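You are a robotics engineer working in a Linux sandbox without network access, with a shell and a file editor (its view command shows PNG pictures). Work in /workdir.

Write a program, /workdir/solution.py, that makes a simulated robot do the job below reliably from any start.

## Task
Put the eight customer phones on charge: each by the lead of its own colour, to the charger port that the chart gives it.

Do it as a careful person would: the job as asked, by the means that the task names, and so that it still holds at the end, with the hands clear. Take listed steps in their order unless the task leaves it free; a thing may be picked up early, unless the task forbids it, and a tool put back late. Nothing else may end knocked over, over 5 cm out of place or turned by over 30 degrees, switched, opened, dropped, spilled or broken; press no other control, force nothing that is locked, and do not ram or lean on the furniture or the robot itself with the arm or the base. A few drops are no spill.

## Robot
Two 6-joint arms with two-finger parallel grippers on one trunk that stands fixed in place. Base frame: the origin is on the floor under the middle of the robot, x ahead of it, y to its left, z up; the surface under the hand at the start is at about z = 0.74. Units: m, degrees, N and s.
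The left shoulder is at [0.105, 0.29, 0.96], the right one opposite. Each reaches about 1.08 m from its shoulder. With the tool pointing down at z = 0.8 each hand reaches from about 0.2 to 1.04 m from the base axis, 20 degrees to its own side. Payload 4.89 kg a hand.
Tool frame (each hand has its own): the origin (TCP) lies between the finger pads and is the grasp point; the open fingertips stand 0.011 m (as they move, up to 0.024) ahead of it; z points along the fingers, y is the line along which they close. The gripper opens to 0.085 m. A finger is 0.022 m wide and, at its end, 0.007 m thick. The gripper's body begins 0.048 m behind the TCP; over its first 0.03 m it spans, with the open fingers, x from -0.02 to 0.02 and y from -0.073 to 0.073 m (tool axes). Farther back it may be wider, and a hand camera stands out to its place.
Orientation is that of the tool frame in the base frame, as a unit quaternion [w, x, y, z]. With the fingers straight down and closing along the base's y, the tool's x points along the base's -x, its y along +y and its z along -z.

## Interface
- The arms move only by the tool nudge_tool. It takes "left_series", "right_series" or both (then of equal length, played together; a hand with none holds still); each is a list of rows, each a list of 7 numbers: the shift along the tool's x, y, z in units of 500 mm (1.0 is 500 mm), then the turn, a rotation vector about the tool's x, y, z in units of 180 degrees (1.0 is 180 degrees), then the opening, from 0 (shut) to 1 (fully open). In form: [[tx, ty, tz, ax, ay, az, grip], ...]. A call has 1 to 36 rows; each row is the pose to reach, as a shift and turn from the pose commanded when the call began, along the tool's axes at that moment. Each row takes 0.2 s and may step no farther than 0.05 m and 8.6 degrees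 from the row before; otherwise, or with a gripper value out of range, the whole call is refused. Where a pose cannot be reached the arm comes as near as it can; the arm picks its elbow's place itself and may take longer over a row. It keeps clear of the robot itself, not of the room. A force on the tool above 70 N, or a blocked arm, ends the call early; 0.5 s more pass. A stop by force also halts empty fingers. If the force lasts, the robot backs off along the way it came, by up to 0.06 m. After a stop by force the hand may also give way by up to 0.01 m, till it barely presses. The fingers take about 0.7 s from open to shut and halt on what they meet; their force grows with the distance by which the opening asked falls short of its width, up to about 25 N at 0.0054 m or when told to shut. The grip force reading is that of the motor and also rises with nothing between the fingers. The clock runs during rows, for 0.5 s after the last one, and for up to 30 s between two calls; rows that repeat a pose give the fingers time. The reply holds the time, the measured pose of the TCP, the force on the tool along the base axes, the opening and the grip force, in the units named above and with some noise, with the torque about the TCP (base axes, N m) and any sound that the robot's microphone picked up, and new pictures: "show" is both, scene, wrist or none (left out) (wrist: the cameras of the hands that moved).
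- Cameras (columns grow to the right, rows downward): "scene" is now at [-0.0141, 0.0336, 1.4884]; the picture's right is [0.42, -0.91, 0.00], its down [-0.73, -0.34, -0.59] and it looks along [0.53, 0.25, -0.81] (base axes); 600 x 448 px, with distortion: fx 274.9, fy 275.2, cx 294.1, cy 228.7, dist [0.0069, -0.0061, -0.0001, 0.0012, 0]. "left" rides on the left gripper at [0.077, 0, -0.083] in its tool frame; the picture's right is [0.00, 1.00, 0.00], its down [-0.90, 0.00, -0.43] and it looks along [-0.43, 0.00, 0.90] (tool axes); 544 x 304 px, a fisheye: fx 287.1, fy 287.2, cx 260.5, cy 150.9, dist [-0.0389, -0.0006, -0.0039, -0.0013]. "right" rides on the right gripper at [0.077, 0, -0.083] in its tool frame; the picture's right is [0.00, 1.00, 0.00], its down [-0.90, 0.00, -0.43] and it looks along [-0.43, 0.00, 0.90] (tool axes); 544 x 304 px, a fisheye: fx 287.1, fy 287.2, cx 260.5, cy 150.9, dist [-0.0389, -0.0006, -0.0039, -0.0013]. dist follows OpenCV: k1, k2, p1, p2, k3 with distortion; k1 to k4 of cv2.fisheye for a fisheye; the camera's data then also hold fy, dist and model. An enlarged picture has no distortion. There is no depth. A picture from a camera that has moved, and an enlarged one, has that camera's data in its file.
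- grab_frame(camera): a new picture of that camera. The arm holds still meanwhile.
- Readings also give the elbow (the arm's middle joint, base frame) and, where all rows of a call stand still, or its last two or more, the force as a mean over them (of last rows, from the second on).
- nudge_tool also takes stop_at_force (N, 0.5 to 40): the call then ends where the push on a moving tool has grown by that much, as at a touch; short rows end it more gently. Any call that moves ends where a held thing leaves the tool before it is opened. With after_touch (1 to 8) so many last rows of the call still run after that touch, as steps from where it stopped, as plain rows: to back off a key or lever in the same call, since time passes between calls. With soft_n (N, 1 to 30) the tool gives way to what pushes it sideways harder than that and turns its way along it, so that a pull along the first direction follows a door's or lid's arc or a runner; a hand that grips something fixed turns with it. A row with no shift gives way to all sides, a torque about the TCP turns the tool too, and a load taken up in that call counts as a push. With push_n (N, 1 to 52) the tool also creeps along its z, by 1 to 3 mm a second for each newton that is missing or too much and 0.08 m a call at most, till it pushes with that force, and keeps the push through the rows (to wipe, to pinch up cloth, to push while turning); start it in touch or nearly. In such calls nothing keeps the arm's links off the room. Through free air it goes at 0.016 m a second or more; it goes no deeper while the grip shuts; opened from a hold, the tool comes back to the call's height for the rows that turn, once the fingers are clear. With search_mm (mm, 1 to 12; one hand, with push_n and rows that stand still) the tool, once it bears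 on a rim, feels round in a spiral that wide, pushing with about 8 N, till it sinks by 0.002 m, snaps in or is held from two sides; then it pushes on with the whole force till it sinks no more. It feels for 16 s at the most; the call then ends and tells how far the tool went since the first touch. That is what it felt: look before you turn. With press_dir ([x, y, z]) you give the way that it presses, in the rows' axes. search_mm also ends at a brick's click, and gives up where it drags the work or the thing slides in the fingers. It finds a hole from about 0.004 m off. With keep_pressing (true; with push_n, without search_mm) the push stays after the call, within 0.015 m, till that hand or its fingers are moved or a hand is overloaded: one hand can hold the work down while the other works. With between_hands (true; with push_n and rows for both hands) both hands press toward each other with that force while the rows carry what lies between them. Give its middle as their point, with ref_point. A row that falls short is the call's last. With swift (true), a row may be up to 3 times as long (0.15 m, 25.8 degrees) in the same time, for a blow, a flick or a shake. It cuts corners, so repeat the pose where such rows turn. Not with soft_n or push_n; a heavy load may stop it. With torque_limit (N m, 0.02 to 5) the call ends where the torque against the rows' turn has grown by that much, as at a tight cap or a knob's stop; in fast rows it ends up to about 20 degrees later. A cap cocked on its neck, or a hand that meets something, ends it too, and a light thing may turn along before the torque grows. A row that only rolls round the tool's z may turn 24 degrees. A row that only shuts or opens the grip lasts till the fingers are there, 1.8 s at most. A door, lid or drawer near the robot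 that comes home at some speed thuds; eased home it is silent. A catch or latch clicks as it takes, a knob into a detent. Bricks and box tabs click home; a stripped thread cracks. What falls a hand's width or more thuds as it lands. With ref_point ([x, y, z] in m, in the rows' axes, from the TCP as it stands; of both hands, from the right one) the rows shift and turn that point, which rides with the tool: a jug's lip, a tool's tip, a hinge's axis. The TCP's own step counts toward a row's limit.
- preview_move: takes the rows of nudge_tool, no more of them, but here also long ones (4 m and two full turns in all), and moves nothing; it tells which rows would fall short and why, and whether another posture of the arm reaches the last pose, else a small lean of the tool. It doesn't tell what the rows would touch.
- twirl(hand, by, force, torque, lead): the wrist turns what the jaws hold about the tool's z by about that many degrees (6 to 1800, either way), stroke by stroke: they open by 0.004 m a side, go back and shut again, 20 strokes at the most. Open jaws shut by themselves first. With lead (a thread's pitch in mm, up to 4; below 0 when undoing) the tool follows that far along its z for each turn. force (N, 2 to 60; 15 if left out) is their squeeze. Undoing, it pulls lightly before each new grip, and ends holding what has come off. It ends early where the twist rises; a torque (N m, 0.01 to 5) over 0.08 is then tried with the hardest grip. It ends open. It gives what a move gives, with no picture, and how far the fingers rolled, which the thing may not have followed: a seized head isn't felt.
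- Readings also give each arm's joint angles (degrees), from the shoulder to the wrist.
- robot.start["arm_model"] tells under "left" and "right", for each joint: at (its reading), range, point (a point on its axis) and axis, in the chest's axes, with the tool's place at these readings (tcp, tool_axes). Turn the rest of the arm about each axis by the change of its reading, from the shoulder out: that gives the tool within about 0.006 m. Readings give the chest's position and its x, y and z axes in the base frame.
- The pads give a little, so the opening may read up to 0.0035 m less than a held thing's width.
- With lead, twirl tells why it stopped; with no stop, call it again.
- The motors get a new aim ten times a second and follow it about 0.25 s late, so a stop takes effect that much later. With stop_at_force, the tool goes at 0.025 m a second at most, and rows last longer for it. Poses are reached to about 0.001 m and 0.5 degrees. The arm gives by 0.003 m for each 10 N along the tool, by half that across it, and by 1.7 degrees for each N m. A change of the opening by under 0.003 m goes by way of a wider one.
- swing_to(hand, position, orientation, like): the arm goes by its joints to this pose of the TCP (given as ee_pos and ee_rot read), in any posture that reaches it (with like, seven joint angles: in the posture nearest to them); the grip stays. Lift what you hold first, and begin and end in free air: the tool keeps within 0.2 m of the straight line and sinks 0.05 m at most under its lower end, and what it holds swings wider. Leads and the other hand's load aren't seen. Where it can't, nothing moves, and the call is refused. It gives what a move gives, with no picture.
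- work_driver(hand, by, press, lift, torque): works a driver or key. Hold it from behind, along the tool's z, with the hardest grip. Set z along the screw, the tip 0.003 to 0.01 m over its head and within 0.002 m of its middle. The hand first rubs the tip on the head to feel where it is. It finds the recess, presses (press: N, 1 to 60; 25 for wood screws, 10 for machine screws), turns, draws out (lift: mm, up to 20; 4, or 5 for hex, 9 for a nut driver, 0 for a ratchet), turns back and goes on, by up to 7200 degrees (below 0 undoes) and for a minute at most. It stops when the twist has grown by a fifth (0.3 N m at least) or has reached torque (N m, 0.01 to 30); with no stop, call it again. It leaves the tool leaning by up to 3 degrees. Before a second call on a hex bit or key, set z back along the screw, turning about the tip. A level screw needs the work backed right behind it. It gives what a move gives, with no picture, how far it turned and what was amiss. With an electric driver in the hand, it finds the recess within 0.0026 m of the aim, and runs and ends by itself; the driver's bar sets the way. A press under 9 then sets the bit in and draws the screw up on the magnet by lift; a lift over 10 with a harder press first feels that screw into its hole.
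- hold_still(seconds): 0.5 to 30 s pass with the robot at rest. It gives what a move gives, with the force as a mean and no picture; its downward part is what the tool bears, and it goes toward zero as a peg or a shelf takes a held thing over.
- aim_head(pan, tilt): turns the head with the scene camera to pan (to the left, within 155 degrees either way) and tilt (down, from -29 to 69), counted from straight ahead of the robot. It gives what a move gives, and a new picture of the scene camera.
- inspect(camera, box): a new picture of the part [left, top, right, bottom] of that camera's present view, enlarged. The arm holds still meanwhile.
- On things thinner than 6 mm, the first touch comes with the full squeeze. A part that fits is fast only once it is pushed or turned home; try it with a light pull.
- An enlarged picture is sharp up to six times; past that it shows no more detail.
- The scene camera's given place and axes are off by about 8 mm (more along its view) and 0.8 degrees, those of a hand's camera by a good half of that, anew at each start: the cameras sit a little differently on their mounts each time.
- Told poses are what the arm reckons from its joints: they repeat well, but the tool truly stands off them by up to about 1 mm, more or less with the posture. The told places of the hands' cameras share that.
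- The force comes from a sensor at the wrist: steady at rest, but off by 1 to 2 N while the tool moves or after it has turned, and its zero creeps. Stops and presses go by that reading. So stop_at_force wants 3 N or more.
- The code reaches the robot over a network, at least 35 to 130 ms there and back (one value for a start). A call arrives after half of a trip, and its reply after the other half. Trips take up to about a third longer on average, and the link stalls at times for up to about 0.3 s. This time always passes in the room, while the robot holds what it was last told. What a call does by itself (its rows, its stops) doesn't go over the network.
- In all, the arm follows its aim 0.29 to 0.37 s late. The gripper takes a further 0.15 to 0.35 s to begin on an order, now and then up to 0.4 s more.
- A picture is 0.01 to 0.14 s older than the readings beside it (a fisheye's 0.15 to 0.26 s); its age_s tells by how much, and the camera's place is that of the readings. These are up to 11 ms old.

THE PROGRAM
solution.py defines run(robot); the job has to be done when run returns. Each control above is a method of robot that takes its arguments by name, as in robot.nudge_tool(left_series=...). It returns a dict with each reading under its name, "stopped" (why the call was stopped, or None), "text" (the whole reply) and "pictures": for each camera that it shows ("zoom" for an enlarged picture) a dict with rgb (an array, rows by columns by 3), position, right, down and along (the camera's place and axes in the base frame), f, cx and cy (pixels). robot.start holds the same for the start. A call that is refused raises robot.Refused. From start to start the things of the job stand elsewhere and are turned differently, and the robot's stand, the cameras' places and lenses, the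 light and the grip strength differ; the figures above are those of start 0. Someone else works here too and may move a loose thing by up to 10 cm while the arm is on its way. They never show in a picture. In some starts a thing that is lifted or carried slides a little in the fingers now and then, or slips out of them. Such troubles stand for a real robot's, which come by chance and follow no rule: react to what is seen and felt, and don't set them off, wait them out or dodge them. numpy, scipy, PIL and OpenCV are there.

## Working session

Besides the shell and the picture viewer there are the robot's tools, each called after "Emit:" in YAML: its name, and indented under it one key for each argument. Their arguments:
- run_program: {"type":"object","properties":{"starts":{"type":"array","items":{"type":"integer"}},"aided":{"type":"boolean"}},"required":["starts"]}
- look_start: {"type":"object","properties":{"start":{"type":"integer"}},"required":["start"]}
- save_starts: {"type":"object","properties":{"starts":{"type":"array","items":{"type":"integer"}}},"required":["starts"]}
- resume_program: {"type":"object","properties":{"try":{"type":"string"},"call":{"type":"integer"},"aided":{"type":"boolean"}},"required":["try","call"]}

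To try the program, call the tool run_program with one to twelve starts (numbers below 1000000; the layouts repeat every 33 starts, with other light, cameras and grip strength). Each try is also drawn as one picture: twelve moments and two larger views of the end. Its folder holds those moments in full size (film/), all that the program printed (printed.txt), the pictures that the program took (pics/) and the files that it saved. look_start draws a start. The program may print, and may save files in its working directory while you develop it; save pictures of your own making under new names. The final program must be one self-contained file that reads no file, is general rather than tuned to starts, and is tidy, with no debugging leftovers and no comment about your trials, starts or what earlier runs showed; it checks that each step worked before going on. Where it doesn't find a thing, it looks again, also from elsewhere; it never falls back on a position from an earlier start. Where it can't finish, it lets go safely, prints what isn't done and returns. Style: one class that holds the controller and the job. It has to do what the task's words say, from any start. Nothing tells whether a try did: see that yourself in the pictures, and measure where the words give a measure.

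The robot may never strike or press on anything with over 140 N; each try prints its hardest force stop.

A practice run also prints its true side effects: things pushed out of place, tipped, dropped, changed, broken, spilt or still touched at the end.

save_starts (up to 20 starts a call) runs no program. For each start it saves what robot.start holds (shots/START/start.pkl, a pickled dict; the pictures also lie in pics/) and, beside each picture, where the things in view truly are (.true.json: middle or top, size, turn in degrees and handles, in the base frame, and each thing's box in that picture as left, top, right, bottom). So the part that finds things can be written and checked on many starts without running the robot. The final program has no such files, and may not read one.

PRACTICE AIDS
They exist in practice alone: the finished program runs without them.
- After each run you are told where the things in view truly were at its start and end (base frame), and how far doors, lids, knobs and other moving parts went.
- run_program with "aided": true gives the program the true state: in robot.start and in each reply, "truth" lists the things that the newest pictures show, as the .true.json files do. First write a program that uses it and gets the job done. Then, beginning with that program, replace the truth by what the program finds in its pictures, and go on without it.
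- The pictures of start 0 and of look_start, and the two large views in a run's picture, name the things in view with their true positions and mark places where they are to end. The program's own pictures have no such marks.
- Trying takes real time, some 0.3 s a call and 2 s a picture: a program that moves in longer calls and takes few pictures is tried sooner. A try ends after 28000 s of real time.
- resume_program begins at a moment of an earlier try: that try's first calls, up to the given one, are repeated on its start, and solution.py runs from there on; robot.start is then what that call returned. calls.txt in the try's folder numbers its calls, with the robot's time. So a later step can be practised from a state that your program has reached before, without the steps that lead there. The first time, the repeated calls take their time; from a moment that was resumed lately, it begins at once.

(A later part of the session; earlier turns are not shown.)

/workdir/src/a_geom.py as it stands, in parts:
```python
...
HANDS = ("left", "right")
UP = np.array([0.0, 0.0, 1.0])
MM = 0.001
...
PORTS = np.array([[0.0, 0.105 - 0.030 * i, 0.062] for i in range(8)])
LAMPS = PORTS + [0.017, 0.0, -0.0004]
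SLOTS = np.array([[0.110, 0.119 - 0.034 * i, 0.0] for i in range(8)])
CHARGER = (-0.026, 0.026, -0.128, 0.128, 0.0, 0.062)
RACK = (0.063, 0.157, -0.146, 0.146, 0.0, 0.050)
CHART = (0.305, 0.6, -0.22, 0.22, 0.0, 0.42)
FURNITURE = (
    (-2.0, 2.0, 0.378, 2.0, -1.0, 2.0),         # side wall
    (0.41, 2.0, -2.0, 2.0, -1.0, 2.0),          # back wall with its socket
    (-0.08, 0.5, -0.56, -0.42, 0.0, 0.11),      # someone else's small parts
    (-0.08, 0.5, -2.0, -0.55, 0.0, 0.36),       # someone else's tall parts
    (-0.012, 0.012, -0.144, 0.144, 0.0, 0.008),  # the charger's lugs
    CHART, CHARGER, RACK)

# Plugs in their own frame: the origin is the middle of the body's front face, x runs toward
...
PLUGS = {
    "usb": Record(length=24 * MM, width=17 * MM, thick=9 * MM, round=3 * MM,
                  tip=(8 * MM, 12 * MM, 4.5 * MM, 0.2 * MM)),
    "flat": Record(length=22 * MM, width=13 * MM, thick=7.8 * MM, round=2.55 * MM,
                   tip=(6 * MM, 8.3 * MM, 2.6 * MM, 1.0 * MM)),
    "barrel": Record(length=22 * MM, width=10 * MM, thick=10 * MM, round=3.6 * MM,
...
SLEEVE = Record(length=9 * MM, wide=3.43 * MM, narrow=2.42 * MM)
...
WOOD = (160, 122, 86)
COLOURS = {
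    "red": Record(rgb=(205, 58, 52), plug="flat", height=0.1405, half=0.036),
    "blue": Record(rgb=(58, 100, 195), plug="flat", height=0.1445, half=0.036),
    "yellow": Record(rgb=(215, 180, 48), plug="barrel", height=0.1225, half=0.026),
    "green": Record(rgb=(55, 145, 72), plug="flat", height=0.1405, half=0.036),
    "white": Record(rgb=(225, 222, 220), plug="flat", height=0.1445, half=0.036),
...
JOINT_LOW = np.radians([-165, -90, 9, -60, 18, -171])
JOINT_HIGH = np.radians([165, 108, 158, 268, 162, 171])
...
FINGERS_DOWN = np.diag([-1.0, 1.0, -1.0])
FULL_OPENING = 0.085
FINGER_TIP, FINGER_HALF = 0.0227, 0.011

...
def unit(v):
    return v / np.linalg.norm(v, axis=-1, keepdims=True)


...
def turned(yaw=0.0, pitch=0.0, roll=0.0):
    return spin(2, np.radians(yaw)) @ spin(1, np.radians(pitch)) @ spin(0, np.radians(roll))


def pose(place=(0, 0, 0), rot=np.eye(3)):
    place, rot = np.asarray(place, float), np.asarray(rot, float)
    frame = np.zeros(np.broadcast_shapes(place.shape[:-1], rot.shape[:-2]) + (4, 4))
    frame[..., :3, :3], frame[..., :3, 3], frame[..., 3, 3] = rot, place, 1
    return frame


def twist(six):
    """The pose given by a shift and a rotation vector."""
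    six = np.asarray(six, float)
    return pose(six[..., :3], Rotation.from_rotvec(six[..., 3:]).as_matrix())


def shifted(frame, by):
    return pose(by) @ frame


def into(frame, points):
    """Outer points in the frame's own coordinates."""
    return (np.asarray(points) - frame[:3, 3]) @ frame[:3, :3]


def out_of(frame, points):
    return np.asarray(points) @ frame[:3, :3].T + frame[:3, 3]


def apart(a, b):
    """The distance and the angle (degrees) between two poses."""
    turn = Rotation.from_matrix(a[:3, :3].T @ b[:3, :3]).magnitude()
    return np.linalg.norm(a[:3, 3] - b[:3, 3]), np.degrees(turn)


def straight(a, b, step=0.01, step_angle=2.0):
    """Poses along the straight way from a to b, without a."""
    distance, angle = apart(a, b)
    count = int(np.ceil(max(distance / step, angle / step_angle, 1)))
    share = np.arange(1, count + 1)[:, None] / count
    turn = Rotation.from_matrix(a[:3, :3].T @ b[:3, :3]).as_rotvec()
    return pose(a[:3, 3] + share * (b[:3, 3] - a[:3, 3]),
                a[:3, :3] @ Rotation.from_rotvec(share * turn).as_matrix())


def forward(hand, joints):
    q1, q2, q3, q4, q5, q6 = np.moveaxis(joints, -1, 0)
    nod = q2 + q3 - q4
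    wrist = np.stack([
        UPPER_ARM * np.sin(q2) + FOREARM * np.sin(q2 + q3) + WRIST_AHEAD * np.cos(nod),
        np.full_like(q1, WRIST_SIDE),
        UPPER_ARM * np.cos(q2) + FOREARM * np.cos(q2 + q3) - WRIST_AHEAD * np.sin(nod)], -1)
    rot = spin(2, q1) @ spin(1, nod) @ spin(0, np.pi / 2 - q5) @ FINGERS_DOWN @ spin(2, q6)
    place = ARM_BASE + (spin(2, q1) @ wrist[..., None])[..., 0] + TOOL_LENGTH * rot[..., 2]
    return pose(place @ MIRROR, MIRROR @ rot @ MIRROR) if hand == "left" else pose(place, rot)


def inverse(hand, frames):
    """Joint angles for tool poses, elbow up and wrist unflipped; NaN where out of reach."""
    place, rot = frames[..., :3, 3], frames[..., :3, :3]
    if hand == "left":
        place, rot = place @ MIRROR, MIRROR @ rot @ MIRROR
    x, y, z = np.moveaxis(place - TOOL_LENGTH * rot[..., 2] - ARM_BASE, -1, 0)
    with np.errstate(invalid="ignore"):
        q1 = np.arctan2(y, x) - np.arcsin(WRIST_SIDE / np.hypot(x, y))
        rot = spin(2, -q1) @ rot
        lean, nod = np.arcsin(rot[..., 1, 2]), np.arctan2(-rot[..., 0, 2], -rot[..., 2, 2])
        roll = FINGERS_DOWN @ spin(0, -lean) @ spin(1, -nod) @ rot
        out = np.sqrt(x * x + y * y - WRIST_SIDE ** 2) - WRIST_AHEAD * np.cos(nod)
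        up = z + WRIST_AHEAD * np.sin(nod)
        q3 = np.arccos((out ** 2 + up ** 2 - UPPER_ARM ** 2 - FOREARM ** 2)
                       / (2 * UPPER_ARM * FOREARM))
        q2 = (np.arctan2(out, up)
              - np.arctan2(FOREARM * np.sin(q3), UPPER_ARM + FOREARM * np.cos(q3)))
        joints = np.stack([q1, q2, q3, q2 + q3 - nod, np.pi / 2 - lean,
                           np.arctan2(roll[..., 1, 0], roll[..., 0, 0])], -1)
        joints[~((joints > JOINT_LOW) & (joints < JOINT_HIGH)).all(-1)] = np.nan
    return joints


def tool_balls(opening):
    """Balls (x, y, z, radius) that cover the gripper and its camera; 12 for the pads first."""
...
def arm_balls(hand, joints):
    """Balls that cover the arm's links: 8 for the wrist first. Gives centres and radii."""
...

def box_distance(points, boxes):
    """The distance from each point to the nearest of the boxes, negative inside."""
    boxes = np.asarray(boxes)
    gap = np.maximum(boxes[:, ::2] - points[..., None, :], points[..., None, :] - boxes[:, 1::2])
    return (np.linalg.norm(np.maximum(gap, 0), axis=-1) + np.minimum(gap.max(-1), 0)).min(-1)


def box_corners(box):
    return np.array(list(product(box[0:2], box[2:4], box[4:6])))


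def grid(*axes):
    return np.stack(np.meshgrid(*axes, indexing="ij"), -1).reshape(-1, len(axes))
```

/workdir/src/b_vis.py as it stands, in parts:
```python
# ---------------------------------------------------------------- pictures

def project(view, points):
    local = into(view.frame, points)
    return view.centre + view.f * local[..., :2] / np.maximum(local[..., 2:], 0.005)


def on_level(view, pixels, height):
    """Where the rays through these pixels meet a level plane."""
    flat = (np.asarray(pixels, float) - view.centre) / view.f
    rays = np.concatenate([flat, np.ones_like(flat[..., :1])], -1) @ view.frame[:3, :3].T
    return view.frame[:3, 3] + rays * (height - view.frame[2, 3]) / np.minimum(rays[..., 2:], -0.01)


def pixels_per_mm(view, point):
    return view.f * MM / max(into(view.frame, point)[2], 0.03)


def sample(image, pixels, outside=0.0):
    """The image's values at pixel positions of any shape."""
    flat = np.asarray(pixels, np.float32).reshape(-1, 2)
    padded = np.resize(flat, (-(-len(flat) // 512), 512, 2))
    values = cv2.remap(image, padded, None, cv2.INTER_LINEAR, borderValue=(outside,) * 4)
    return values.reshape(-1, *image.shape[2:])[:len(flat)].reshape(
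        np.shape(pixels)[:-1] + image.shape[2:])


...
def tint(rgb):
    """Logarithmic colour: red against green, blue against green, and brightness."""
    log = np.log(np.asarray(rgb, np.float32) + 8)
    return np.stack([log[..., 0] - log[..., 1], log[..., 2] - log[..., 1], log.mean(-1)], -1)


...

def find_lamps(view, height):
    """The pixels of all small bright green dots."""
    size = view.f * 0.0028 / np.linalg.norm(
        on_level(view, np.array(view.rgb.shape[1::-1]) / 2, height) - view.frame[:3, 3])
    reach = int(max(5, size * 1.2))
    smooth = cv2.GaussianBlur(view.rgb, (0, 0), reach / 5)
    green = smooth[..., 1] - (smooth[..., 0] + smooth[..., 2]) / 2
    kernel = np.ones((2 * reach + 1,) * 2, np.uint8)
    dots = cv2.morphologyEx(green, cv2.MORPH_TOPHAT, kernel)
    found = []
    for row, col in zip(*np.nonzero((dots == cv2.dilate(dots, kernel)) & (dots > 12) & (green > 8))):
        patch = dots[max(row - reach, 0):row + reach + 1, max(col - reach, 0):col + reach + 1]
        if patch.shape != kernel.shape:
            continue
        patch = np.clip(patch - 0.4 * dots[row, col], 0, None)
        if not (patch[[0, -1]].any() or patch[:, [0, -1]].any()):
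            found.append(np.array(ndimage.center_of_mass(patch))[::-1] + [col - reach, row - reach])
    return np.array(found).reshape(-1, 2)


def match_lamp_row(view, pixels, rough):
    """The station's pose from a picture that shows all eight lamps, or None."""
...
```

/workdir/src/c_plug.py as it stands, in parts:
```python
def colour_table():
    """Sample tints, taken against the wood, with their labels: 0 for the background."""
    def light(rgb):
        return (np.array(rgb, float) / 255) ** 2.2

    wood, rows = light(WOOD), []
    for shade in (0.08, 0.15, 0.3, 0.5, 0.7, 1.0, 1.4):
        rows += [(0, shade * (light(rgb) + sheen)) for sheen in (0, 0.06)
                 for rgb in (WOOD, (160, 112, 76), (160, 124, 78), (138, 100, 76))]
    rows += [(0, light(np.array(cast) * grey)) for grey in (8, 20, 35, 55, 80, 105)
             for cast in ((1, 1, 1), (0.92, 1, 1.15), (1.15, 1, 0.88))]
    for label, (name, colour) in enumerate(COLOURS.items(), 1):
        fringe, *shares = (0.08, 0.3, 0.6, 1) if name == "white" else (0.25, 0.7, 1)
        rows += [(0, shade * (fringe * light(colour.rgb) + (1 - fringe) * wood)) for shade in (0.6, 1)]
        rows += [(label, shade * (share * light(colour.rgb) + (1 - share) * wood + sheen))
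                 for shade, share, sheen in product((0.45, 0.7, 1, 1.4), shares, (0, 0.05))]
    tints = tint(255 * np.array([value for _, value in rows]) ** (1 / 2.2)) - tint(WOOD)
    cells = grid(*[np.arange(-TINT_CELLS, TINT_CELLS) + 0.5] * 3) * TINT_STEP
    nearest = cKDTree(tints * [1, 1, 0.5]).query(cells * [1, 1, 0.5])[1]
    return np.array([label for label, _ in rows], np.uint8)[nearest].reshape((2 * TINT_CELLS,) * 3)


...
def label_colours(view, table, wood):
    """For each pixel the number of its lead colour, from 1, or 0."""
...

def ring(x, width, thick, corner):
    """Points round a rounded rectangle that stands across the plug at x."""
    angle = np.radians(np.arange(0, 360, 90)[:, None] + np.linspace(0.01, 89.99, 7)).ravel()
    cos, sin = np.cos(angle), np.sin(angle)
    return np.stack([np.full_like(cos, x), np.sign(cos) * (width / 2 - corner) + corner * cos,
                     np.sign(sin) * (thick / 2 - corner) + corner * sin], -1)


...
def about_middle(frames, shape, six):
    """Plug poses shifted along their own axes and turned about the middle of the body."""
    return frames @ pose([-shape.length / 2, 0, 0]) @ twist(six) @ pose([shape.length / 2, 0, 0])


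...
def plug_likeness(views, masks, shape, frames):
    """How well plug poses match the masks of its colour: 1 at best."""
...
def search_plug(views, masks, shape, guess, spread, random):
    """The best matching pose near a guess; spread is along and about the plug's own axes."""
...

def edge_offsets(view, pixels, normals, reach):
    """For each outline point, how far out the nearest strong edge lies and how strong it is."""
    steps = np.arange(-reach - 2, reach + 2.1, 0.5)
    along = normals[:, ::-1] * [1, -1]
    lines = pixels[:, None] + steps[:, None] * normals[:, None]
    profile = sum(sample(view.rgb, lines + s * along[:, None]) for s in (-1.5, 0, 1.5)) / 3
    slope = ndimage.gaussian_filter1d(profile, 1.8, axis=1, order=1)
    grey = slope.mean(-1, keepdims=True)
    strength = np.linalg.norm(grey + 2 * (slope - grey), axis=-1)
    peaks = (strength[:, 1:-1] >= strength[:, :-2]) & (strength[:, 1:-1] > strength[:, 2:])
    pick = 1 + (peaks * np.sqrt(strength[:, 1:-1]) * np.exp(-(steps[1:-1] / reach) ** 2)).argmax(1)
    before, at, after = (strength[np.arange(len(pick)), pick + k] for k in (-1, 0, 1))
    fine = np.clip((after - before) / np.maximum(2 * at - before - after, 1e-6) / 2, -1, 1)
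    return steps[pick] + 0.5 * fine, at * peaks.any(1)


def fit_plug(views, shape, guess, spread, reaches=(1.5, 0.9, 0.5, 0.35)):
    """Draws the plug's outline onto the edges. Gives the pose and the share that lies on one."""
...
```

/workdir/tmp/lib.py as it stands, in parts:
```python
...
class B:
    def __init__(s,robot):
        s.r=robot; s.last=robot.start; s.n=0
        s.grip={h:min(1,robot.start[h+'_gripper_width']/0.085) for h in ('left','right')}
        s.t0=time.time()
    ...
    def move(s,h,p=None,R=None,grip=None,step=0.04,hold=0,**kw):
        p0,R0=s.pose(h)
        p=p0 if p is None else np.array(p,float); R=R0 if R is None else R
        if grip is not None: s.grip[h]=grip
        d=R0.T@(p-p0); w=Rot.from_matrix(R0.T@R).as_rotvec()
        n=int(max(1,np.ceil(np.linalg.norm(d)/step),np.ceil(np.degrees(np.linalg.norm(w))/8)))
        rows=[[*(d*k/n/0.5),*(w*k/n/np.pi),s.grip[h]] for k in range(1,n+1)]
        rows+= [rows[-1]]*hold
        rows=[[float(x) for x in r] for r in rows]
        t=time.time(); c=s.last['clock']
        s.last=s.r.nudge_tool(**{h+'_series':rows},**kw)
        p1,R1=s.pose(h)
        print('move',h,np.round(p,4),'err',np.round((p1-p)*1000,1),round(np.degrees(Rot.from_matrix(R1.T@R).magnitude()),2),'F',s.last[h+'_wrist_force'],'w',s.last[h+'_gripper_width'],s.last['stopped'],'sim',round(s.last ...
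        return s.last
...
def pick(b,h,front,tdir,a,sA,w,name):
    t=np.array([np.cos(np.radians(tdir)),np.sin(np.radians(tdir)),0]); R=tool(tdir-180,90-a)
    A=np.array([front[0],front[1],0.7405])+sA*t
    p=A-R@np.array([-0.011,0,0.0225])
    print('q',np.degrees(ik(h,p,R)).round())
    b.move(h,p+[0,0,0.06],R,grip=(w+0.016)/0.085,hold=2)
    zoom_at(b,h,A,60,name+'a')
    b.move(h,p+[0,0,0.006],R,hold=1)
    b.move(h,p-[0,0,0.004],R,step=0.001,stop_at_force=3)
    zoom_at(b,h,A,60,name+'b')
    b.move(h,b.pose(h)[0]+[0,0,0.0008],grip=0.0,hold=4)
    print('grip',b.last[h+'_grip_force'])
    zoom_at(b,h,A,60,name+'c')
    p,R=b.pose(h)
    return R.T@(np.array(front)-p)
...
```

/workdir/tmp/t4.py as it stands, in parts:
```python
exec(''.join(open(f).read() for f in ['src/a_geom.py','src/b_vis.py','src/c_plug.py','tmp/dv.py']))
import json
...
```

View /workdir/tmp/a.png

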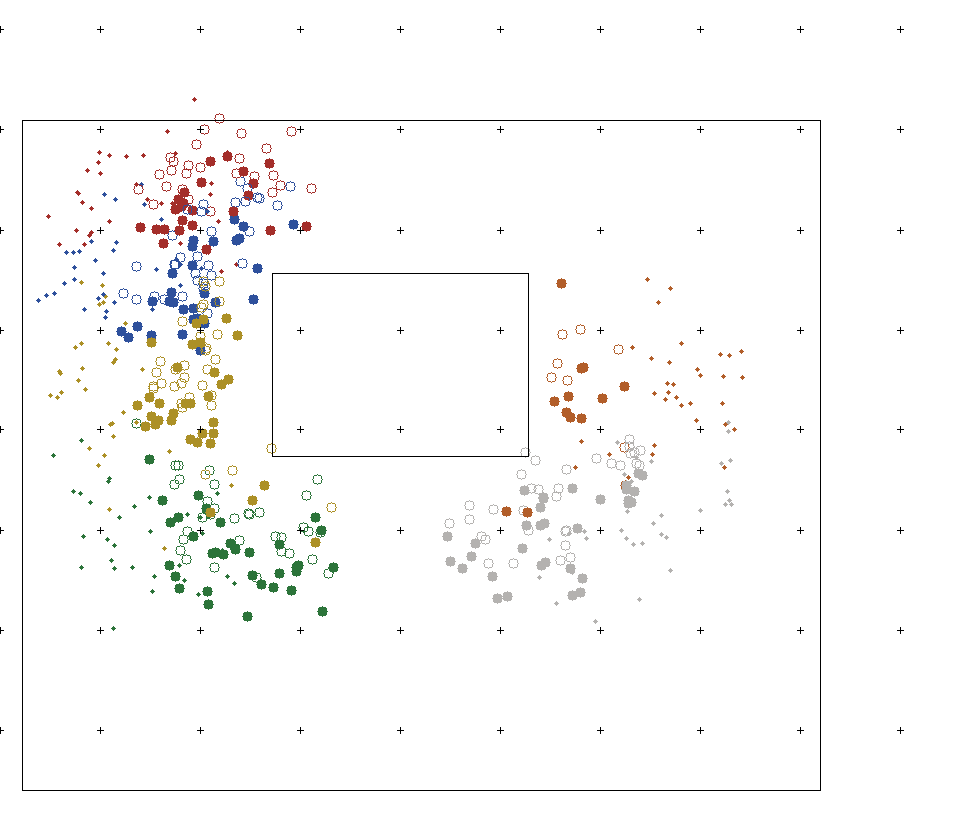

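```bash
cd /workdir; python - <<'E'
s=open('src/a_geom.py').read()
s=s.replace('''CHART = (0.305, 0.6, -0.22, 0.22, 0.0, 0.42)
FURNITURE = (
    (-2.0, 2.0, 0.378, 2.0, -1.0, 2.0),         # side wall
    (0.41, 2.0, -2.0, 2.0, -1.0, 2.0),          # back wall with its socket
    (-0.08, 0.5, -0.56, -0.42, 0.0, 0.11),      # someone else's small parts
    (-0.08, 0.5, -2.0, -0.55, 0.0, 0.36),       # someone else's tall parts
    (-0.012, 0.012, -0.144, 0.144, 0.0, 0.008),  # the charger's lugs
    CHART, CHARGER, RACK)
''','''DESK = (-0.36, 0.47, -1.2, 0.378, -0.1, 0.0)
ICONS = np.array([[x, y, z] for y in (0.086, -0.121) for x, z in (
    (0.418, 0.242), (0.395, 0.188), (0.372, 0.136), (0.350, 0.084))])
WALLS = [(-2.0, 2.0, 0.378, 2.0, -1.0, 2.0), (0.42, 2.0, -2.0, 2.0, -1.0, 2.0)]
FURNITURE = [
    CHARGER, RACK,
    (-0.012, 0.012, -0.144, 0.144, 0.0, 0.008),  # the charger's lugs
    (0.330, 0.47, -0.22, 0.22, 0.04, 0.17),      # the chart, which leans back
    (0.380, 0.47, -0.22, 0.22, 0.17, 0.42),
    (0.308, 0.47, 0.160, 0.180, 0.0, 0.06),      # its feet
    (0.308, 0.47, -0.180, -0.160, 0.0, 0.06),
    (-0.08, 0.47, -0.56, -0.42, 0.0, 0.11),      # someone else's work
    (-0.08, 0.47, -1.2, -0.55, 0.0, 0.36)]
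SEARCH_SPOTS = np.array([[x, y, 0.0] for x, y in (
    (0.19, 0.21), (-0.09, 0.21), (-0.19, 0.0), (-0.08, -0.24), (0.19, -0.23), (0.25, 0.0),
    (-0.26, 0.24), (-0.26, -0.27))])
''')
s=s.replace("FINGER_TIP, FINGER_HALF = 0.0227, 0.011",'''FINGER_TIP, FINGER_HALF, FINGER_THICK = 0.0232, 0.011, 0.0075
HAND_CAMERA = np.array([0.077, 0.0, -0.083])
TRUNK = [(-0.3, 0.15, -0.5, 0.5, 0.0, 0.81), (-0.3, 0.09, -0.1, 0.1, 0.0, 1.6)]
PARKED = {"left": (0.38, 0.38, 1.38), "right": (0.42, -0.36, 1.2)}''')
s=s.replace('''        joints = np.stack([q1, q2, q3, q2 + q3 - nod, np.pi / 2 - lean,
                           np.arctan2(roll[..., 1, 0], roll[..., 0, 0])], -1)
        joints[~((joints > JOINT_LOW) & (joints < JOINT_HIGH)).all(-1)] = np.nan
    return joints
''','''    return np.stack([q1, q2, q3, q2 + q3 - nod, np.pi / 2 - lean,
                     np.arctan2(roll[..., 1, 0], roll[..., 0, 0])], -1)
''')
a=s.index('def straight'); b=s.index('def forward')
s=s[:a]+s[b:]
s=s.replace('''    return np.asarray(points) @ frame[:3, :3].T + frame[:3, 3]
''','''    return np.asarray(points) @ frame[:3, :3].T + frame[:3, 3]


def carried(frames, points):
    """The same points in each of many frames."""
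    return points @ np.swapaxes(frames[..., :3, :3], -1, -2) + frames[..., None, :3, 3]
''')
a=s.index('def box_distance'); b=s.index('def box_corners')
s=s[:a]+'''def box_distance(points, boxes):
    """The distance from each point to the nearest of the boxes, negative inside."""
    x, y, z = np.moveaxis(np.asarray(points, np.float32), -1, 0).copy()
    nearest = np.ones_like(x)
    for x0, x1, y0, y1, z0, z1 in np.asarray(boxes, np.float32):
        gaps = np.maximum(x0 - x, x - x1), np.maximum(y0 - y, y - y1), np.maximum(z0 - z, z - z1)
        outside = np.sqrt(sum(np.maximum(gap, 0) ** 2 for gap in gaps))
        nearest = np.minimum(nearest, outside + np.minimum(np.maximum.reduce(gaps), 0))
    return nearest


def ball_distance(centres, radii, others, other_radii):
    """The least gap between two sets of balls."""
    square = ((centres ** 2).sum(-1)[..., None] + (others ** 2).sum(-1)[..., None, :]
              - 2 * centres @ np.swapaxes(others, -1, -2))
    return (np.sqrt(abs(square)) - radii[:, None] - other_radii).min((-1, -2))


def box_at(point, half_x, half_y, below, above):
    x, y, z = point
    return x - half_x, x + half_x, y - half_y, y + half_y, z - below, z + above


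'''+s[b:]
open('src/a_geom.py','w').write(s)

s=open('src/b_vis.py').read()
s=s.replace('''def find_lamps(''','''def lens_pixel(lens, ray):
    """The pixel of a camera's plain picture that looks along a ray in the camera's axes."""
    side = np.hypot(*ray[:2]) + 1e-9
    radius = side / ray[2]
    if "fisheye" in lens.get("model", ""):
        angle = np.arctan2(side, ray[2])
        radius = angle * np.polyval([*lens["dist"][::-1], 1], angle ** 2)
    return np.array([lens["cx"], lens["cy"]]) + lens["f"] * radius * ray[:2] / side


def view_of(picture):
    told = pose(picture["position"], np.array([picture[k] for k in ("right", "down", "along")]).T)
    return Record(rgb=np.asarray(picture["rgb"], np.float32), f=picture["f"], told=told, frame=told,
                  centre=np.array([picture["cx"], picture["cy"]]))


def name_colours(view, points, slack):
    """Which of the eight colours is at each of eight points, and the worst mismatch."""
    wanted = tint([colour.rgb for colour in COLOURS.values()])
    tints = tint(cv2.GaussianBlur(view.rgb, (0, 0), 1.0))
    steps = np.linspace(-slack, slack, 21) / MM * pixels_per_mm(view, points.mean(0))
    answers = []
    for seen in sample(tints, project(view, points) + grid(steps, steps)[:, None]):
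        unlike = np.linalg.norm(
            ((seen - seen.mean(0))[:, None] - (wanted - wanted.mean(0))) * [1, 1, 0.5], axis=-1)
        pairs = linear_sum_assignment(unlike ** 2)
        answers.append((unlike[pairs].max(), [list(COLOURS)[k] for k in pairs[1]]))
    return min(answers)[::-1]


def hidden_pixels(view, boxes, balls):
    """Where these boxes and balls hide the desk, or where the desk has ended."""
    hidden = np.zeros(view.rgb.shape[:2], np.uint8)
    for box in boxes:
        corners = box_corners(box)
        if into(view.frame, corners)[:, 2].min() > 0.01:
            cv2.fillConvexPoly(hidden, cv2.convexHull(project(view, corners).astype(np.int32)), 1)
    for centre, radius in balls:
        if into(view.frame, centre)[2] > 0.04:
            cv2.circle(hidden, project(view, centre).astype(int),
                       int(radius / MM * pixels_per_mm(view, centre)), 1, -1)
    spots = on_level(view, np.dstack(np.indices(hidden.shape)[::-1]), 0.0)
    return (cv2.dilate(hidden, np.ones((5, 5))) > 0) | (box_distance(spots, [DESK]) > MM)


def find_lamps(''')
s+='''def match_lamps(view, pixels, station):
    """The lamps that lie near the found dots, and these dots."""
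    gap, nearest = cKDTree(LAMPS).query(
        into(station, on_level(view, pixels, station[2, 3] + LAMPS[0, 2])))
    return LAMPS[nearest[gap < 0.012]], pixels[gap < 0.012]


def adjust(sightings, station):
    """The station's pose and the camera's offset on its mount that best explain the lamps."""
    def solution(x):
        return station @ pose(x[:3] * MM, turned(x[3])), twist(x[4:] * np.repeat([0.003, 0.005], 3))

    def misses(x):
        place, mount = solution(x)
        return np.concatenate([0.1 * x[4:]] + [
            (project(Record(f=view.f, centre=view.centre, frame=view.told @ mount),
                     out_of(place, lamps)) - pixels).ravel()
            / pixels_per_mm(view, out_of(station, lamps.mean(0)))
            for view, lamps, pixels in sightings])

    fit = least_squares(misses, np.zeros(10), loss="soft_l1", f_scale=0.3)
    return *solution(fit.x), np.median(abs(fit.fun[6:]))


'''
open('src/b_vis.py','w').write(s)

s=open('src/c_plug.py').read()
s=s.replace("product((0.45, 0.7, 1, 1.4), shares","product((0.35, 0.5, 0.7, 1, 1.4), shares")
s=s.replace('''def ring(''','''def colour_mask(view, label, point):
    """1 where the picture shows that colour, with soft edges at the scale of the point."""
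    per_mm = pixels_per_mm(view, point)
    kernel = cv2.getStructuringElement(cv2.MORPH_ELLIPSE, (2 * round(1.2 * per_mm) + 1,) * 2)
    mask = cv2.morphologyEx((view.labels == label).astype(np.uint8), cv2.MORPH_CLOSE, kernel)
    mask = np.where(view.hidden, 0.4, mask * (view.labels > 0))
    return cv2.GaussianBlur(mask.astype(np.float32), (0, 0), 0.6 * per_mm)


def ring(''')
s=s.replace('''def edge_offsets''','''def spot_plugs(view, label, shape, random):
    """The likeliest poses of such a plug on the desk, each with its likeness."""
    middle = on_level(view, np.array(view.labels.shape[::-1]) / 2, 0.0)
    mask, per_mm = colour_mask(view, label, middle), pixels_per_mm(view, middle)
    depth = cv2.distanceTransform((mask > 0.5).astype(np.uint8), cv2.DIST_L2, 5) / per_mm
    pixels = np.argwhere((depth > 3) & (depth > cv2.dilate(depth, np.ones((5, 5))) - 0.7))[:, ::-1]
    if not len(pixels):
        return []
    places = on_level(view, random.permutation(pixels)[:300], 5 * MM)
    rots = turned(np.arange(0, 360, 15)[:, None], 0, np.array([0, 90])).reshape(-1, 3, 3)
    frames = (pose(places[:, None], rots) @ pose([shape.length / 2, 0, 0])).reshape(-1, 4, 4)
    score, found = plug_likeness([view], [mask], shape, frames), []
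    while len(found) < 3 and score.max() > 0.4:
        plug, likeness = search_plug([view], [mask], shape, frames[score.argmax()],
                                     np.array([2 * MM, MM, MM, 0.1, 0.05, 0.1]), random)
        found.append((likeness, plug))
        away = np.linalg.norm(places - places[score.argmax() // len(rots)], axis=1)
        score[np.repeat(away, len(rots)) < 0.015] = 0
    return found


def edge_offsets''')
s+='''

def measure_plug(views, label, shape, guess, random):
    """The pose of a plug that lies near the guess, and the share of its outline that is seen."""
    masks = [colour_mask(view, label, guess[:3, 3]) for view in views]
    spread = np.array([5 * MM, 5 * MM, 5 * MM, 0.5, 0.2, 0.25])
    rough, likeness = max(
        (search_plug(views, masks, shape, about_middle(guess, shape, [0, 0, 0, 0, 0, turn]),
                     spread * wider, random) for turn, wider in ((0, 1), (0, 2.5), (np.pi, 1.5))),
        key=lambda found: found[1])
    if likeness < 0.5:
        return rough, 0.0
    return max((fit_plug(views, shape, rough @ pose(rot=turned(roll=roll)), spread)
                for roll in (0, -25, 25, -50, 50, 90)), key=lambda found: found[1])


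'''
open('src/c_plug.py','w').write(s)
E
cat > src/d_grip.py <<'E'
# ---------------------------------------------------------------- grips

def finger_corners(opening):
    reach = opening / 2 + FINGER_THICK
    return grid([-FINGER_HALF, FINGER_HALF], [-reach, reach], [FINGER_TIP])


def grips_of(shape, plug):
    """Ways to pinch a lying plug's body from its sides, with the fingers behind its front face."""
    grips = []
    for quarter in range(4):
        face = plug @ pose(rot=turned(roll=90 * quarter))
        bank = np.degrees(np.arctan2(face[2, 1], face[2, 2]))
        if abs(bank) > 50:
            continue
        width, depth = (shape.thick, shape.width) if quarter % 2 else (shape.width, shape.thick)
        level = face @ pose(rot=turned(roll=np.clip(bank, -8, 8) - bank))
        for slope, side in product((30, 35, 42, 50, 58, 65, 72, 80, 90, 102, 115), (1, -1)):
            rot = turned(pitch=90 + slope) @ turned(180 if side > 0 else 0)
            sin, cos = np.sin(np.radians(slope)), np.cos(np.radians(slope))
            end = [-2.2 * MM - FINGER_HALF * sin, 0, FINGER_HALF * abs(cos) - depth / 2 + 0.6 * MM]
            own = pose(end - FINGER_TIP * rot[:, 2], rot)
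            short = max(0.6 * MM - out_of(level @ own, finger_corners(width + 0.008))[:, 2].min(), 0)
            own = shifted(own, short * UP)
            grips.append(Record(tool=level @ own, held=np.linalg.inv(face @ own) @ plug,
                                width=width, slope=slope, side=side, short=short, bank=bank))
    return grips


def hovering(tool):
    """The pose from which a grip is looked over and approached."""
    return shifted(tool, 0.018 * UP) @ pose([0, 0, -0.032])


def crowding(views, grip, gap):
    """The share of the desk under and between the fingers that other things cover."""
    half = grip.width / 2
    across = np.arange(half + 1.6 * MM, half + gap + FINGER_THICK + MM, MM)
    spots = out_of(grip.tool, grid(np.linspace(-FINGER_HALF, FINGER_HALF, 12), [*across, *-across],
                                   FINGER_TIP - np.array([0, 2, 4, 6]) * MM))
    spots = spots[spots[:, 2] < spots[:, 2].min() + 4 * MM] * [1, 1, 0] + 2 * MM * UP
    bare = [sample(((view.labels == 0) & ~view.hidden).astype(np.float32), project(view, spots))
            for view in views]
    return np.mean(np.max(bare, 0) < 0.5)


E
cat > src/e_main.py <<'E'
class PhoneCharger:
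    """The robot's controller and the job. Poses are in the station's frame unless named told."""

    def __init__(self, robot):
        self.robot, self.reading = robot, robot.start
        self.lenses = dict(robot.start["pictures"])
        self.random = np.random.default_rng(0)
        self.table = colour_table()
        self.aim = {hand: self.told(hand) for hand in HANDS}
        self.opening = dict.fromkeys(HANDS, FULL_OPENING)
        self.mount = {camera: np.eye(4) for camera in (*HANDS, "scene")}
        self.station = dict(self.mount)
        self.hand, self.calibrated, self.held = "left", set(), None
        self.ends, self.surveys = [], []

    # ------------------------------------------------------------ moving

    def told(self, hand):
        w, x, y, z = self.reading[hand + "_ee_rot"]
        return pose(self.reading[hand + "_ee_pos"], Rotation.from_quat([x, y, z, w]).as_matrix())

    def tool(self, hand=None):
        hand = hand or self.hand
        return np.linalg.inv(self.station[hand]) @ self.told(hand)

    def joints(self, hand, frames):
        return inverse(hand, self.station[hand] @ frames)

    def width(self):
        return self.reading[self.hand + "_gripper_width"]

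    def force(self):
        return np.array(self.reading[self.hand + "_wrist_force"])

    def play(self, frames, opening=None, **options):
        """Takes the working hand through these poses, one a row. Tells why it stopped, if it did."""
        hand = self.hand
        if opening is not None:
            self.opening[hand] = opening
        frames = self.station[hand] @ np.array(frames)
        for part in np.array_split(frames, -(-len(frames) // 36)):
            steps = np.linalg.inv(self.aim[hand]) @ part
            rows = np.c_[steps[:, :3, 3] / 0.5,
                         Rotation.from_matrix(steps[:, :3, :3]).as_rotvec() / np.pi,
                         np.full(len(part), self.opening[hand] / FULL_OPENING)]
            self.reading = self.robot.nudge_tool(**{hand + "_series": rows.tolist()}, **options)
            told = self.told(hand)
            distance, angle = apart(part[-1], told)
            followed = distance < 0.8 * MM and angle < 0.6 or "stop_at_force" in options
            self.aim[hand] = part[-1] if followed and not self.reading["stopped"] else told
            if self.reading["stopped"]:
                return self.reading["stopped"]
        return None

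    def glide(self, *goals, step=0.03, opening=None, **options):
        """A short move along straight lines."""
        frames = [np.linalg.inv(self.station[self.hand]) @ self.aim[self.hand]]
        for goal in goals:
            distance, angle = apart(frames[-1], goal)
            count = int(np.ceil(max(distance / step, angle / 6, 1)))
            share, start = np.arange(1, count + 1)[:, None] / count, frames[-1]
            turn = Rotation.from_matrix(start[:3, :3].T @ goal[:3, :3]).as_rotvec()
            frames += list(start @ twist(share * np.append(into(start, goal[:3, 3]), turn)))
        return self.play(frames[1:], opening, **options)

    def set_fingers(self, opening):
        self.play([np.linalg.inv(self.station[self.hand]) @ self.aim[self.hand]], opening)

    def phones(self):
        kinds = [COLOURS[end.colour] for end in self.ends if end.name == "phone"]
        return [box_at(slot, kind.half, 0.006, 0, kind.height)
                for slot, kind in zip(SLOTS, kinds or [COLOURS["blue"]] * 8)]

    def seated_plugs(self):
        return [box_at(end.socket, *abs(end.seats[0, :2, 1:3]) @ [end.shape.width, end.shape.thick] / 2,
                       0, end.shape.length + SLEEVE.length) for end in self.ends if end.seated]

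    def loops(self):
        """Boxes in which the cables of finished leads are likely to arch."""
        return [(-0.02, 0.14, min(end.socket[1], end.other.socket[1]) - 0.005,
                 max(end.socket[1], end.other.socket[1]) + 0.05, 0.0, 0.24)
                for end in self.ends if end.seated and end.name == "phone"]

    def room(self, hand, frames, opening):
        """For tool poses: the room to spare (negative: it collides), and how deep in the loops."""
        joints = self.joints(hand, frames)
        within = ((joints > JOINT_LOW) & (joints < JOINT_HIGH)).all(-1)
        room, tangle = np.full(within.shape, -1.0), np.zeros(within.shape)
        if not within.any():
            return room, tangle
        station, balls, other = self.station[hand], tool_balls(opening), HANDS[hand == "left"]
        tool = carried(frames[within], balls[:, :3])
        arm, arm_radii = arm_balls(hand, joints[within])
        arm = into(station, arm)
        moving = np.concatenate([tool[:, 12:], arm[:, :18]], 1)
        radii = np.append(balls[12:, 3] + 2 * MM, arm_radii[:18] + 0.01)
        rest = self.told(other) if hand == self.hand else pose(PARKED[other], FINGERS_DOWN)
        others, other_radii = arm_balls(other, inverse(other, rest))
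        others = into(station, np.vstack([others, out_of(rest, balls[12:, :3])]))
        boxes = [DESK, *WALLS, *FURNITURE, *self.phones(), *self.seated_plugs()]
        room[within] = np.min([
            (box_distance(tool[:, :12], boxes[1:]) - balls[:12, 3]).min(1),
            tool[:, :12, 2].min(1), (box_distance(moving, boxes) - radii).min(1),
            (box_distance(out_of(station, moving), TRUNK) - radii).min(1),
            ball_distance(moving, radii + 0.02, others, np.append(other_radii, balls[12:, 3])),
            ball_distance(moving[:, :-10], radii[:-10], arm[:, 18:], arm_radii[18:]),
            ball_distance(tool, balls[:, 3] + 0.01, arm[:, 8:15], arm_radii[8:15])], 0)
        tangle[within] = np.maximum(balls[:, 3] - box_distance(tool, self.loops()), 0).max(1)
        return room, tangle

    def effort(self, hand, frames, start=None):
        """How far the joints are from the start, in radians."""
        start = self.tool(hand) if start is None else start
        return np.nan_to_num(np.linalg.norm(
            self.joints(hand, frames) - self.joints(hand, start), axis=-1), nan=99)

    def leg(self, start, goal):
        """Poses along a straight line, turning as they would if the joints ran evenly."""
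        ends = self.joints(self.hand, np.array([start, goal]))
        count = int(max(apart(start, goal)[0] / 0.011, np.linalg.norm(ends[1] - ends[0]) / 0.03)) + 2
        turns = self.station[self.hand][:3, :3].T @ forward(
            self.hand, np.linspace(*ends, count))[:, :3, :3]
        return pose(np.linspace(start[:3, 3], goal[:3, 3], count), turns)[1:]

    def route(self, start, stops, goal, opening):
        """The cost and poses of a free way by these places; the tool leans there as it must."""
        hand, places = self.hand, [start[:3, 3]]
        for stop in (*stops, goal[:3, 3]):
            pieces = int(np.linalg.norm(stop - places[-1]) / 0.15) + 1 if stops else 1
            places += list(np.linspace(places[-1], stop, pieces + 1)[1:])
        direct = self.leg(start, goal)[:, :3, :3]
        bearing, lean = grid(range(0, 360, 45), (20, 40, 65)).T
        leans = np.vstack([[np.eye(3)], turned(bearing, lean) @ turned(-bearing)])
        turns = (leans[:, None] @ direct[np.linspace(0, len(direct) - 1, 6).astype(int)])
        layers = [start[None], *(pose(p, turns.reshape(-1, 3, 3)) for p in places[1:-1]), goal[None]]
        joints = [np.nan_to_num(self.joints(hand, layer)) for layer in layers]
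        tolls = []
        for k in range(1, len(layers)):
            room, tangle = self.room(hand, layers[k], opening)
            tolls.append(np.where(room < 0, np.inf, 150 * np.maximum(0.03 - room, 0) + 100 * tangle)
                         + ((joints[k - 1][:, None] - joints[k]) ** 2).sum(-1)
                         / (np.linalg.norm(places[k] - places[k - 1]) + 0.1))
        least = min(self.room(hand, start[None], opening)[0][0], 0) - MM
        for _ in range(8):
            total, before = np.zeros(1), []
            for toll in tolls:
                before.append((total[:, None] + toll).argmin(0))
                total = (total[:, None] + toll).min(0)
            if np.isinf(total[0]):
                break
            picks = [0]
            for links in reversed(before):
                picks.insert(0, links[picks[0]])
            legs = [self.leg(layers[k][picks[k]], layers[k + 1][picks[k + 1]])
                    for k in range(len(tolls))]
            rooms = [self.room(hand, leg, opening) for leg in legs]
            blocked = [k for k, (room, _) in enumerate(rooms) if room.min() < (-MM if k else least)]
            if not blocked:
                room, tangle = np.hstack(rooms)
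                return len(room) + 300 * (np.maximum(0.012 - room, 0) + tangle).sum(), legs
            for k in blocked:
                near = [np.linalg.norm(joints[j] - joints[j][picks[j]], axis=1) < 0.45
                        for j in (k, k + 1)]
                tolls[k][np.ix_(*near)] = np.inf
        return np.inf, None

    def travel(self, goal, ways=None, opening=None, step=0.047):
        """Moves the working hand by the best of the given ways, or else over what is in its way."""
        start = self.tool()
        if ways is None:
            ways = [[]] + [[np.append(frame[:2, 3], height) for frame in (start, goal)
                            if frame[2, 3] < height] for height in (0.12, 0.3, 0.42)]
            ways.append([(start[:3, 3] + goal[:3, 3]) / 2])
        wide = max(self.width(), opening or 0)
        cost, legs = np.inf, None
        for stops in ways:
            if cost > 1.5 * len(self.leg(start, goal)) + 15:
                cost, legs = min((cost, legs), self.route(start, stops, goal, wide), key=lambda r: r[0])
        if legs is None:
            raise RuntimeError("no free way for the arm")
        rows, last = [start], start
        for leg in legs:
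            for frame in leg:
                distance, angle = apart(rows[-1], frame)
                if distance > step or angle > 7.8:
                    rows.append(last)
                last = frame
            rows.append(last)
        stopped = self.play([*rows[1:], goal], opening)
        if stopped or apart(self.tool(), goal)[0] > 0.012:
            raise RuntimeError(f"the arm did not arrive ({stopped or 'it fell short'})")

    def park(self):
        rest = np.linalg.inv(self.station[self.hand]) @ pose(PARKED[self.hand], FINGERS_DOWN)
        if apart(self.tool(), rest)[0] > 0.02:
            self.travel(rest)

    def use(self, hand):
        """Makes this the working hand, with the other one parked."""
        if hand != self.hand:
            self.park()
            self.hand = hand
        if hand not in self.calibrated:
            self.calibrate()

    # ------------------------------------------------------------ looking

    def look(self, point, radius, camera=None):
        """An enlarged picture of the surroundings of a point."""
        camera = camera or self.hand
        lens, station = self.lenses[camera], self.station[camera]
        eye = view_of(lens).told
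        if camera in HANDS:
            eye = self.told(camera) @ pose(HAND_CAMERA, HAND_CAMERA_AXES)
        ray = into(eye @ self.mount[camera], out_of(station, point))
        size = np.array(lens["rgb"].shape[1::-1])
        half = int(np.clip(lens["f"] * np.arctan(radius / np.linalg.norm(ray)), 45, size[1] / 2))
        corner = np.clip(lens_pixel(lens, ray), half, size - half).astype(int) - half
        reply = self.robot.inspect(camera=camera, box=np.append(corner, corner + 2 * half).tolist())
        view = view_of(reply["pictures"]["zoom"])
        view.frame = np.linalg.inv(station) @ view.told @ self.mount[camera]
        return view

    def look_at_desk(self, point, radius):
        """A picture in which the leads' colours are labelled."""
        view = self.look(point, radius)
        balls = tool_balls(self.width())[:22]
        view.hidden = hidden_pixels(view, FURNITURE + self.phones() + self.seated_plugs(),
                                    zip(out_of(self.tool(), balls[:, :3]), balls[:, 3]))
        view.labels = label_colours(view, self.table, tint(WOOD)) * ~view.hidden
        return view

    def viewpoint(self, hand, point, sights, distance, field, then=None):
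        """The cost and tool pose of the handiest view of a point along one of these lines."""
        count = 4000
        yaw, bearing = self.random.uniform(-180, 180, (2, count))
        rots = (turned(bearing, 65 * self.random.random(count)) @ turned(yaw) @ FINGERS_DOWN)
        for k, near in enumerate((self.tool(hand), self.tool(hand) if then is None else then)):
            rots[k::6] = near[:3, :3] @ Rotation.from_rotvec(
                self.random.normal(0, 0.12, rots[k::6, 0].shape)).as_matrix()
        sights = sights[self.random.integers(len(sights), size=count)]
        rays = (sights[:, None] @ rots)[:, 0]
        seen = (abs(rays[:, 0] + 0.33) < field[0]) & (abs(rays[:, 1]) < field[1]) & (rays[:, 2] > 0)
        frames = pose(point - distance * sights - rots @ HAND_CAMERA, rots)[seen]
        room, tangle = self.room(hand, frames, FULL_OPENING)
        cost = self.effort(hand, frames) + 40 * tangle + np.where(room < 0.008, np.inf, 0)
        if then is not None:
            cost += 1.2 * self.effort(hand, frames, then)
        return cost.min(), frames[cost.argmin()]

    def sights(self, least, most, bearing=(-180, 180)):
        """Random lines of sight that slant from the vertical by so many degrees."""
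        return turned(self.random.uniform(*bearing, 200), -self.random.uniform(least, most, 200)) @ -UP

    def survey(self, spot, radius=0.17):
        """Pictures a part of the desk from above and remembers it."""
        options = []
        for hand, slant in product(HANDS, (8, 20, 35)):
            cost, frame = self.viewpoint(hand, spot, self.sights(0, slant), 0.4, (0.06, 0.35))
            options.append((cost + slant / 8 + 8 * (hand != self.hand), hand, frame))
        cost, hand, frame = min(options, key=lambda option: option[0])
        if np.isinf(cost):
            return None
        self.use(hand)
        self.travel(frame, opening=FULL_OPENING)
        view = self.look_at_desk(spot, radius)
        view.spot = spot
        self.surveys = [view] + [old for old in self.surveys if np.linalg.norm(old.spot - spot) > 0.04]
        return view

    def clutter(self, points, label):
        """For points on the desk: 1 where another lead was last seen, 0 where it was bare."""
        clutter, unseen = np.full(points.shape[:-1], 0.15), np.ones(points.shape[:-1], bool)
        loose = [end.label for end in self.ends if not end.seated and end.label != label]
        for view in self.surveys:
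            pixels = project(view, points * [1, 1, 0])
            shown = unseen & (sample((~view.hidden).astype(np.float32), pixels) > 0.5)
            taken = cv2.morphologyEx(np.isin(view.labels, loose).astype(np.float32),
                                     cv2.MORPH_OPEN, np.ones((2, 2)))
            clutter[shown] = sample(cv2.dilate(taken, np.ones((19, 19))), pixels)[shown]
            unseen &= ~shown
        barred = (box_distance(points, FURNITURE) < 0.005) | (
            box_distance(points * [1, 1, 0], [DESK]) > 0)
        return np.where(barred, 1.0, clutter)

    def find_station(self):
        """Places the station roughly with the head's camera, turning the head if need be."""
        for head in (None, (20, 48), (0, 45), (35, 50)):
            if head:
                self.aim_head(*head)
            station, likeness = find_station(view_of(self.lenses["scene"]))
            if likeness > 0.72:
                self.station = dict.fromkeys(self.station, station)
                return
        raise RuntimeError("the charging station is not in sight")

    def aim_head(self, pan, tilt):
        self.reading = self.robot.aim_head(pan=float(pan), tilt=float(tilt))
        self.lenses["scene"] = self.reading["pictures"]["scene"]

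    def calibrate(self):
        """Fixes the station and the camera's mount for the working hand, by the charger's lamps."""
        hand, sightings = self.hand, []
        side = 1 if hand == "left" else -1
        wide = [(0, 0.36, 0.17, (0, 15), (-180, 180)), (0, 0.42, 0.2, (10, 30), (-60, 60))]
        close = [(0.06, 0.16, 0.05, (48, 58), (-15, 15)), (0.05, 0.19, 0.06, (35, 45), (50, 75)),
                 (0.06, 0.21, 0.06, (0, 15), (-180, 180)), (0.02, 0.19, 0.06, (30, 45), (-70, -30))]
        for k, (along, distance, radius, slant, bearing) in enumerate(2 * wide + 2 * close):
            if (k < 4) == bool(sightings):
                continue
            point = LAMPS.mean(0) + [0, side * along, 0]
            cost, frame = self.viewpoint(hand, point, self.sights(*slant, bearing), distance,
                                         (0.06, 0.2))
            if np.isinf(cost):
                continue
            self.travel(frame, opening=FULL_OPENING)
            view, station = self.look(point, radius), self.station[hand]
            view.frame = station @ view.frame
            pixels = find_lamps(view, station[2, 3] + LAMPS[0, 2])
            if not sightings:
                station = match_lamp_row(view, pixels, station)
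            if station is None or len(match_lamps(view, pixels, station)[0]) < 2:
                continue
            sightings.append((view, *match_lamps(view, pixels, station)))
            self.station[hand], self.mount[hand], miss = adjust(sightings, station)
            if len(sightings) > 4 and miss < 0.3:
                self.calibrated.add(hand)
                for camera in set(self.station) - self.calibrated:
                    self.station[camera] = self.station[hand]
                return
        raise RuntimeError("the charger's lamps were not made out")

    def read_colours(self, points, radius):
        """The colours of the chart's icons or of the phones, seen from the head."""
        for turn in (0, 12, -12):
            ray = out_of(self.station["scene"], points.mean(0)) - self.lenses["scene"]["position"]
            if turn or unit(ray) @ self.lenses["scene"]["along"] < 0.9:
                self.aim_head(np.degrees(np.arctan2(ray[1], ray[0])) + turn,
                              np.degrees(np.arcsin(-unit(ray)[2])))
            names, mismatch = name_colours(self.look(points.mean(0), radius, "scene"), points, 0.025)
            if mismatch < 0.45:
                return names
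        raise RuntimeError("the colours of the chart or the phones were not made out")

    def read_job(self):
        """Lists both ends of each lead with their sockets, from the left phone to the right."""
        chart = self.read_colours(ICONS, 0.2)
        for slot, colour in zip(SLOTS, self.read_colours(SLOTS + [-0.028, 0, 0.12], 0.17)):
            kind, label = COLOURS[colour], list(COLOURS).index(colour) + 1
            pair = [Record(colour=colour, label=label, name=name, socket=socket, seated=False,
                           shape=Record(**vars(PLUGS[plug]), pale=colour == "white"), near=None,
                           seats=pose(socket, turned(np.array(yaws), 90)))
                    for name, plug, socket, yaws in (
                        ("charger", "usb", PORTS[chart.index(colour)], (0, 180)),
                        ("phone", kind.plug, slot + kind.height * UP,
                         (90, 270) if kind.plug == "flat" else range(0, 360, 15)))]
            pair[0].other, pair[1].other = pair[1], pair[0]
            self.ends += pair

    def sightings_of(self, end, views):
        """Likely poses of this plug in the pictures, the likeliest first."""
        found = []
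        for view in views:
            rivals = [] if end.other.seated else spot_plugs(view, end.label, end.other.shape, self.random)
            for likeness, plug in spot_plugs(view, end.label, end.shape, self.random):
                rival = max([r for r, other in rivals if apart(plug, other)[0] < 0.012], default=0)
                found.append((likeness - 2 * max(rival - likeness, 0), plug))
        return [plug for likeness, plug in sorted(found, key=lambda f: -f[0]) if likeness > 0.55]

    def search(self, end):
        """Yields places where the plug may lie: from earlier pictures, then from new ones."""
        if end.near is None:
            yield from self.sightings_of(end, self.surveys)[:1]
        near = end.socket * [1, 2, 0] if end.near is None else end.near * [1, 1, 0]
        spots = sorted(SEARCH_SPOTS, key=lambda spot: np.linalg.norm(spot - near) + 0.3 * any(
            end.near is None and np.allclose(view.spot, spot) for view in self.surveys))
        for spot in spots if end.near is None else [near, *spots]:
            if end.other.seated and np.linalg.norm((spot - end.other.socket)[:2]) > 0.3:
                continue
            view = self.survey(spot)
            yield from self.sightings_of(end, [view] if view else [])[:2]

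    # ------------------------------------------------------------ handling plugs

    def approach(self, end, held):
        """For each way round: the tool's pose in front of the socket and with the plug home."""
        home = end.seats @ np.linalg.inv(held)[..., None, :, :]
        over = 0.1445 - end.socket[2] if end.name == "phone" else 0.0
        return shifted(home, unit(home[..., :3, 2] * [-1, -1, 0]) * 0.03
                       + (over + end.shape.tip[0] + 0.01) * UP), home

    def seat_costs(self, hand, end, held, width):
        """What it costs to plug in with such a hold, for each way round."""
        before, home = self.approach(end, held)
        room, tangle = self.room(hand, np.array([before, home, home @ pose([0, 0, -0.04])]),
                                 width + 0.008)
        lean = unit(home[..., :3, 2] * [1, 1, 0])
        awkward = 1 - lean[..., 0 if end.name == "charger" else 1]
        return np.where(room.min(0) < 0, np.inf, 4 * awkward + 30 * tangle.mean(0))

    def choose_grip(self, end, plug, views=(), hands=HANDS):
        """The best grip on a lying plug, with which it can be plugged in if there is one."""
        grips, best = grips_of(end.shape, plug), None
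        for grip in grips:
            grip.crowd, grip.gap = min((crowding(views, grip, gap) - gap if views else 0, -gap)
                                       for gap in (7 * MM, 4 * MM, 2.2 * MM))
            grip.opening = grip.width - 2 * grip.gap
        tools, width = np.array([grip.tool for grip in grips]), max(grip.width for grip in grips)
        for hand in hands:
            room, tangle = self.room(hand, np.array([tools, hovering(tools)]), width + 0.014)
            plugging = self.seat_costs(hand, end, np.array([grip.held for grip in grips]), width).min(1)
            costs = (np.minimum(plugging, 7) + 0.5 * self.effort(hand, tools) + 30 * tangle.max(0)
                     + 2.5 * (hand != self.hand) + np.where(room.min(0) < 0, np.inf, 0))
            for grip, cost, direct in zip(grips, costs, plugging < 7):
                cost += 40 * max(grip.crowd, 0) + grip.short / MM + abs(grip.bank) / 20
                cost += self.slope_cost(end, grip) if direct else abs(grip.slope - 85) / 25
                if cost < (best.cost if best else np.inf):
                    best = Record(**vars(grip), cost=cost, hand=hand, direct=direct, plug=plug)
        return best

    def slope_cost(self, end, grip):
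        return abs(grip.slope - 40) / 25

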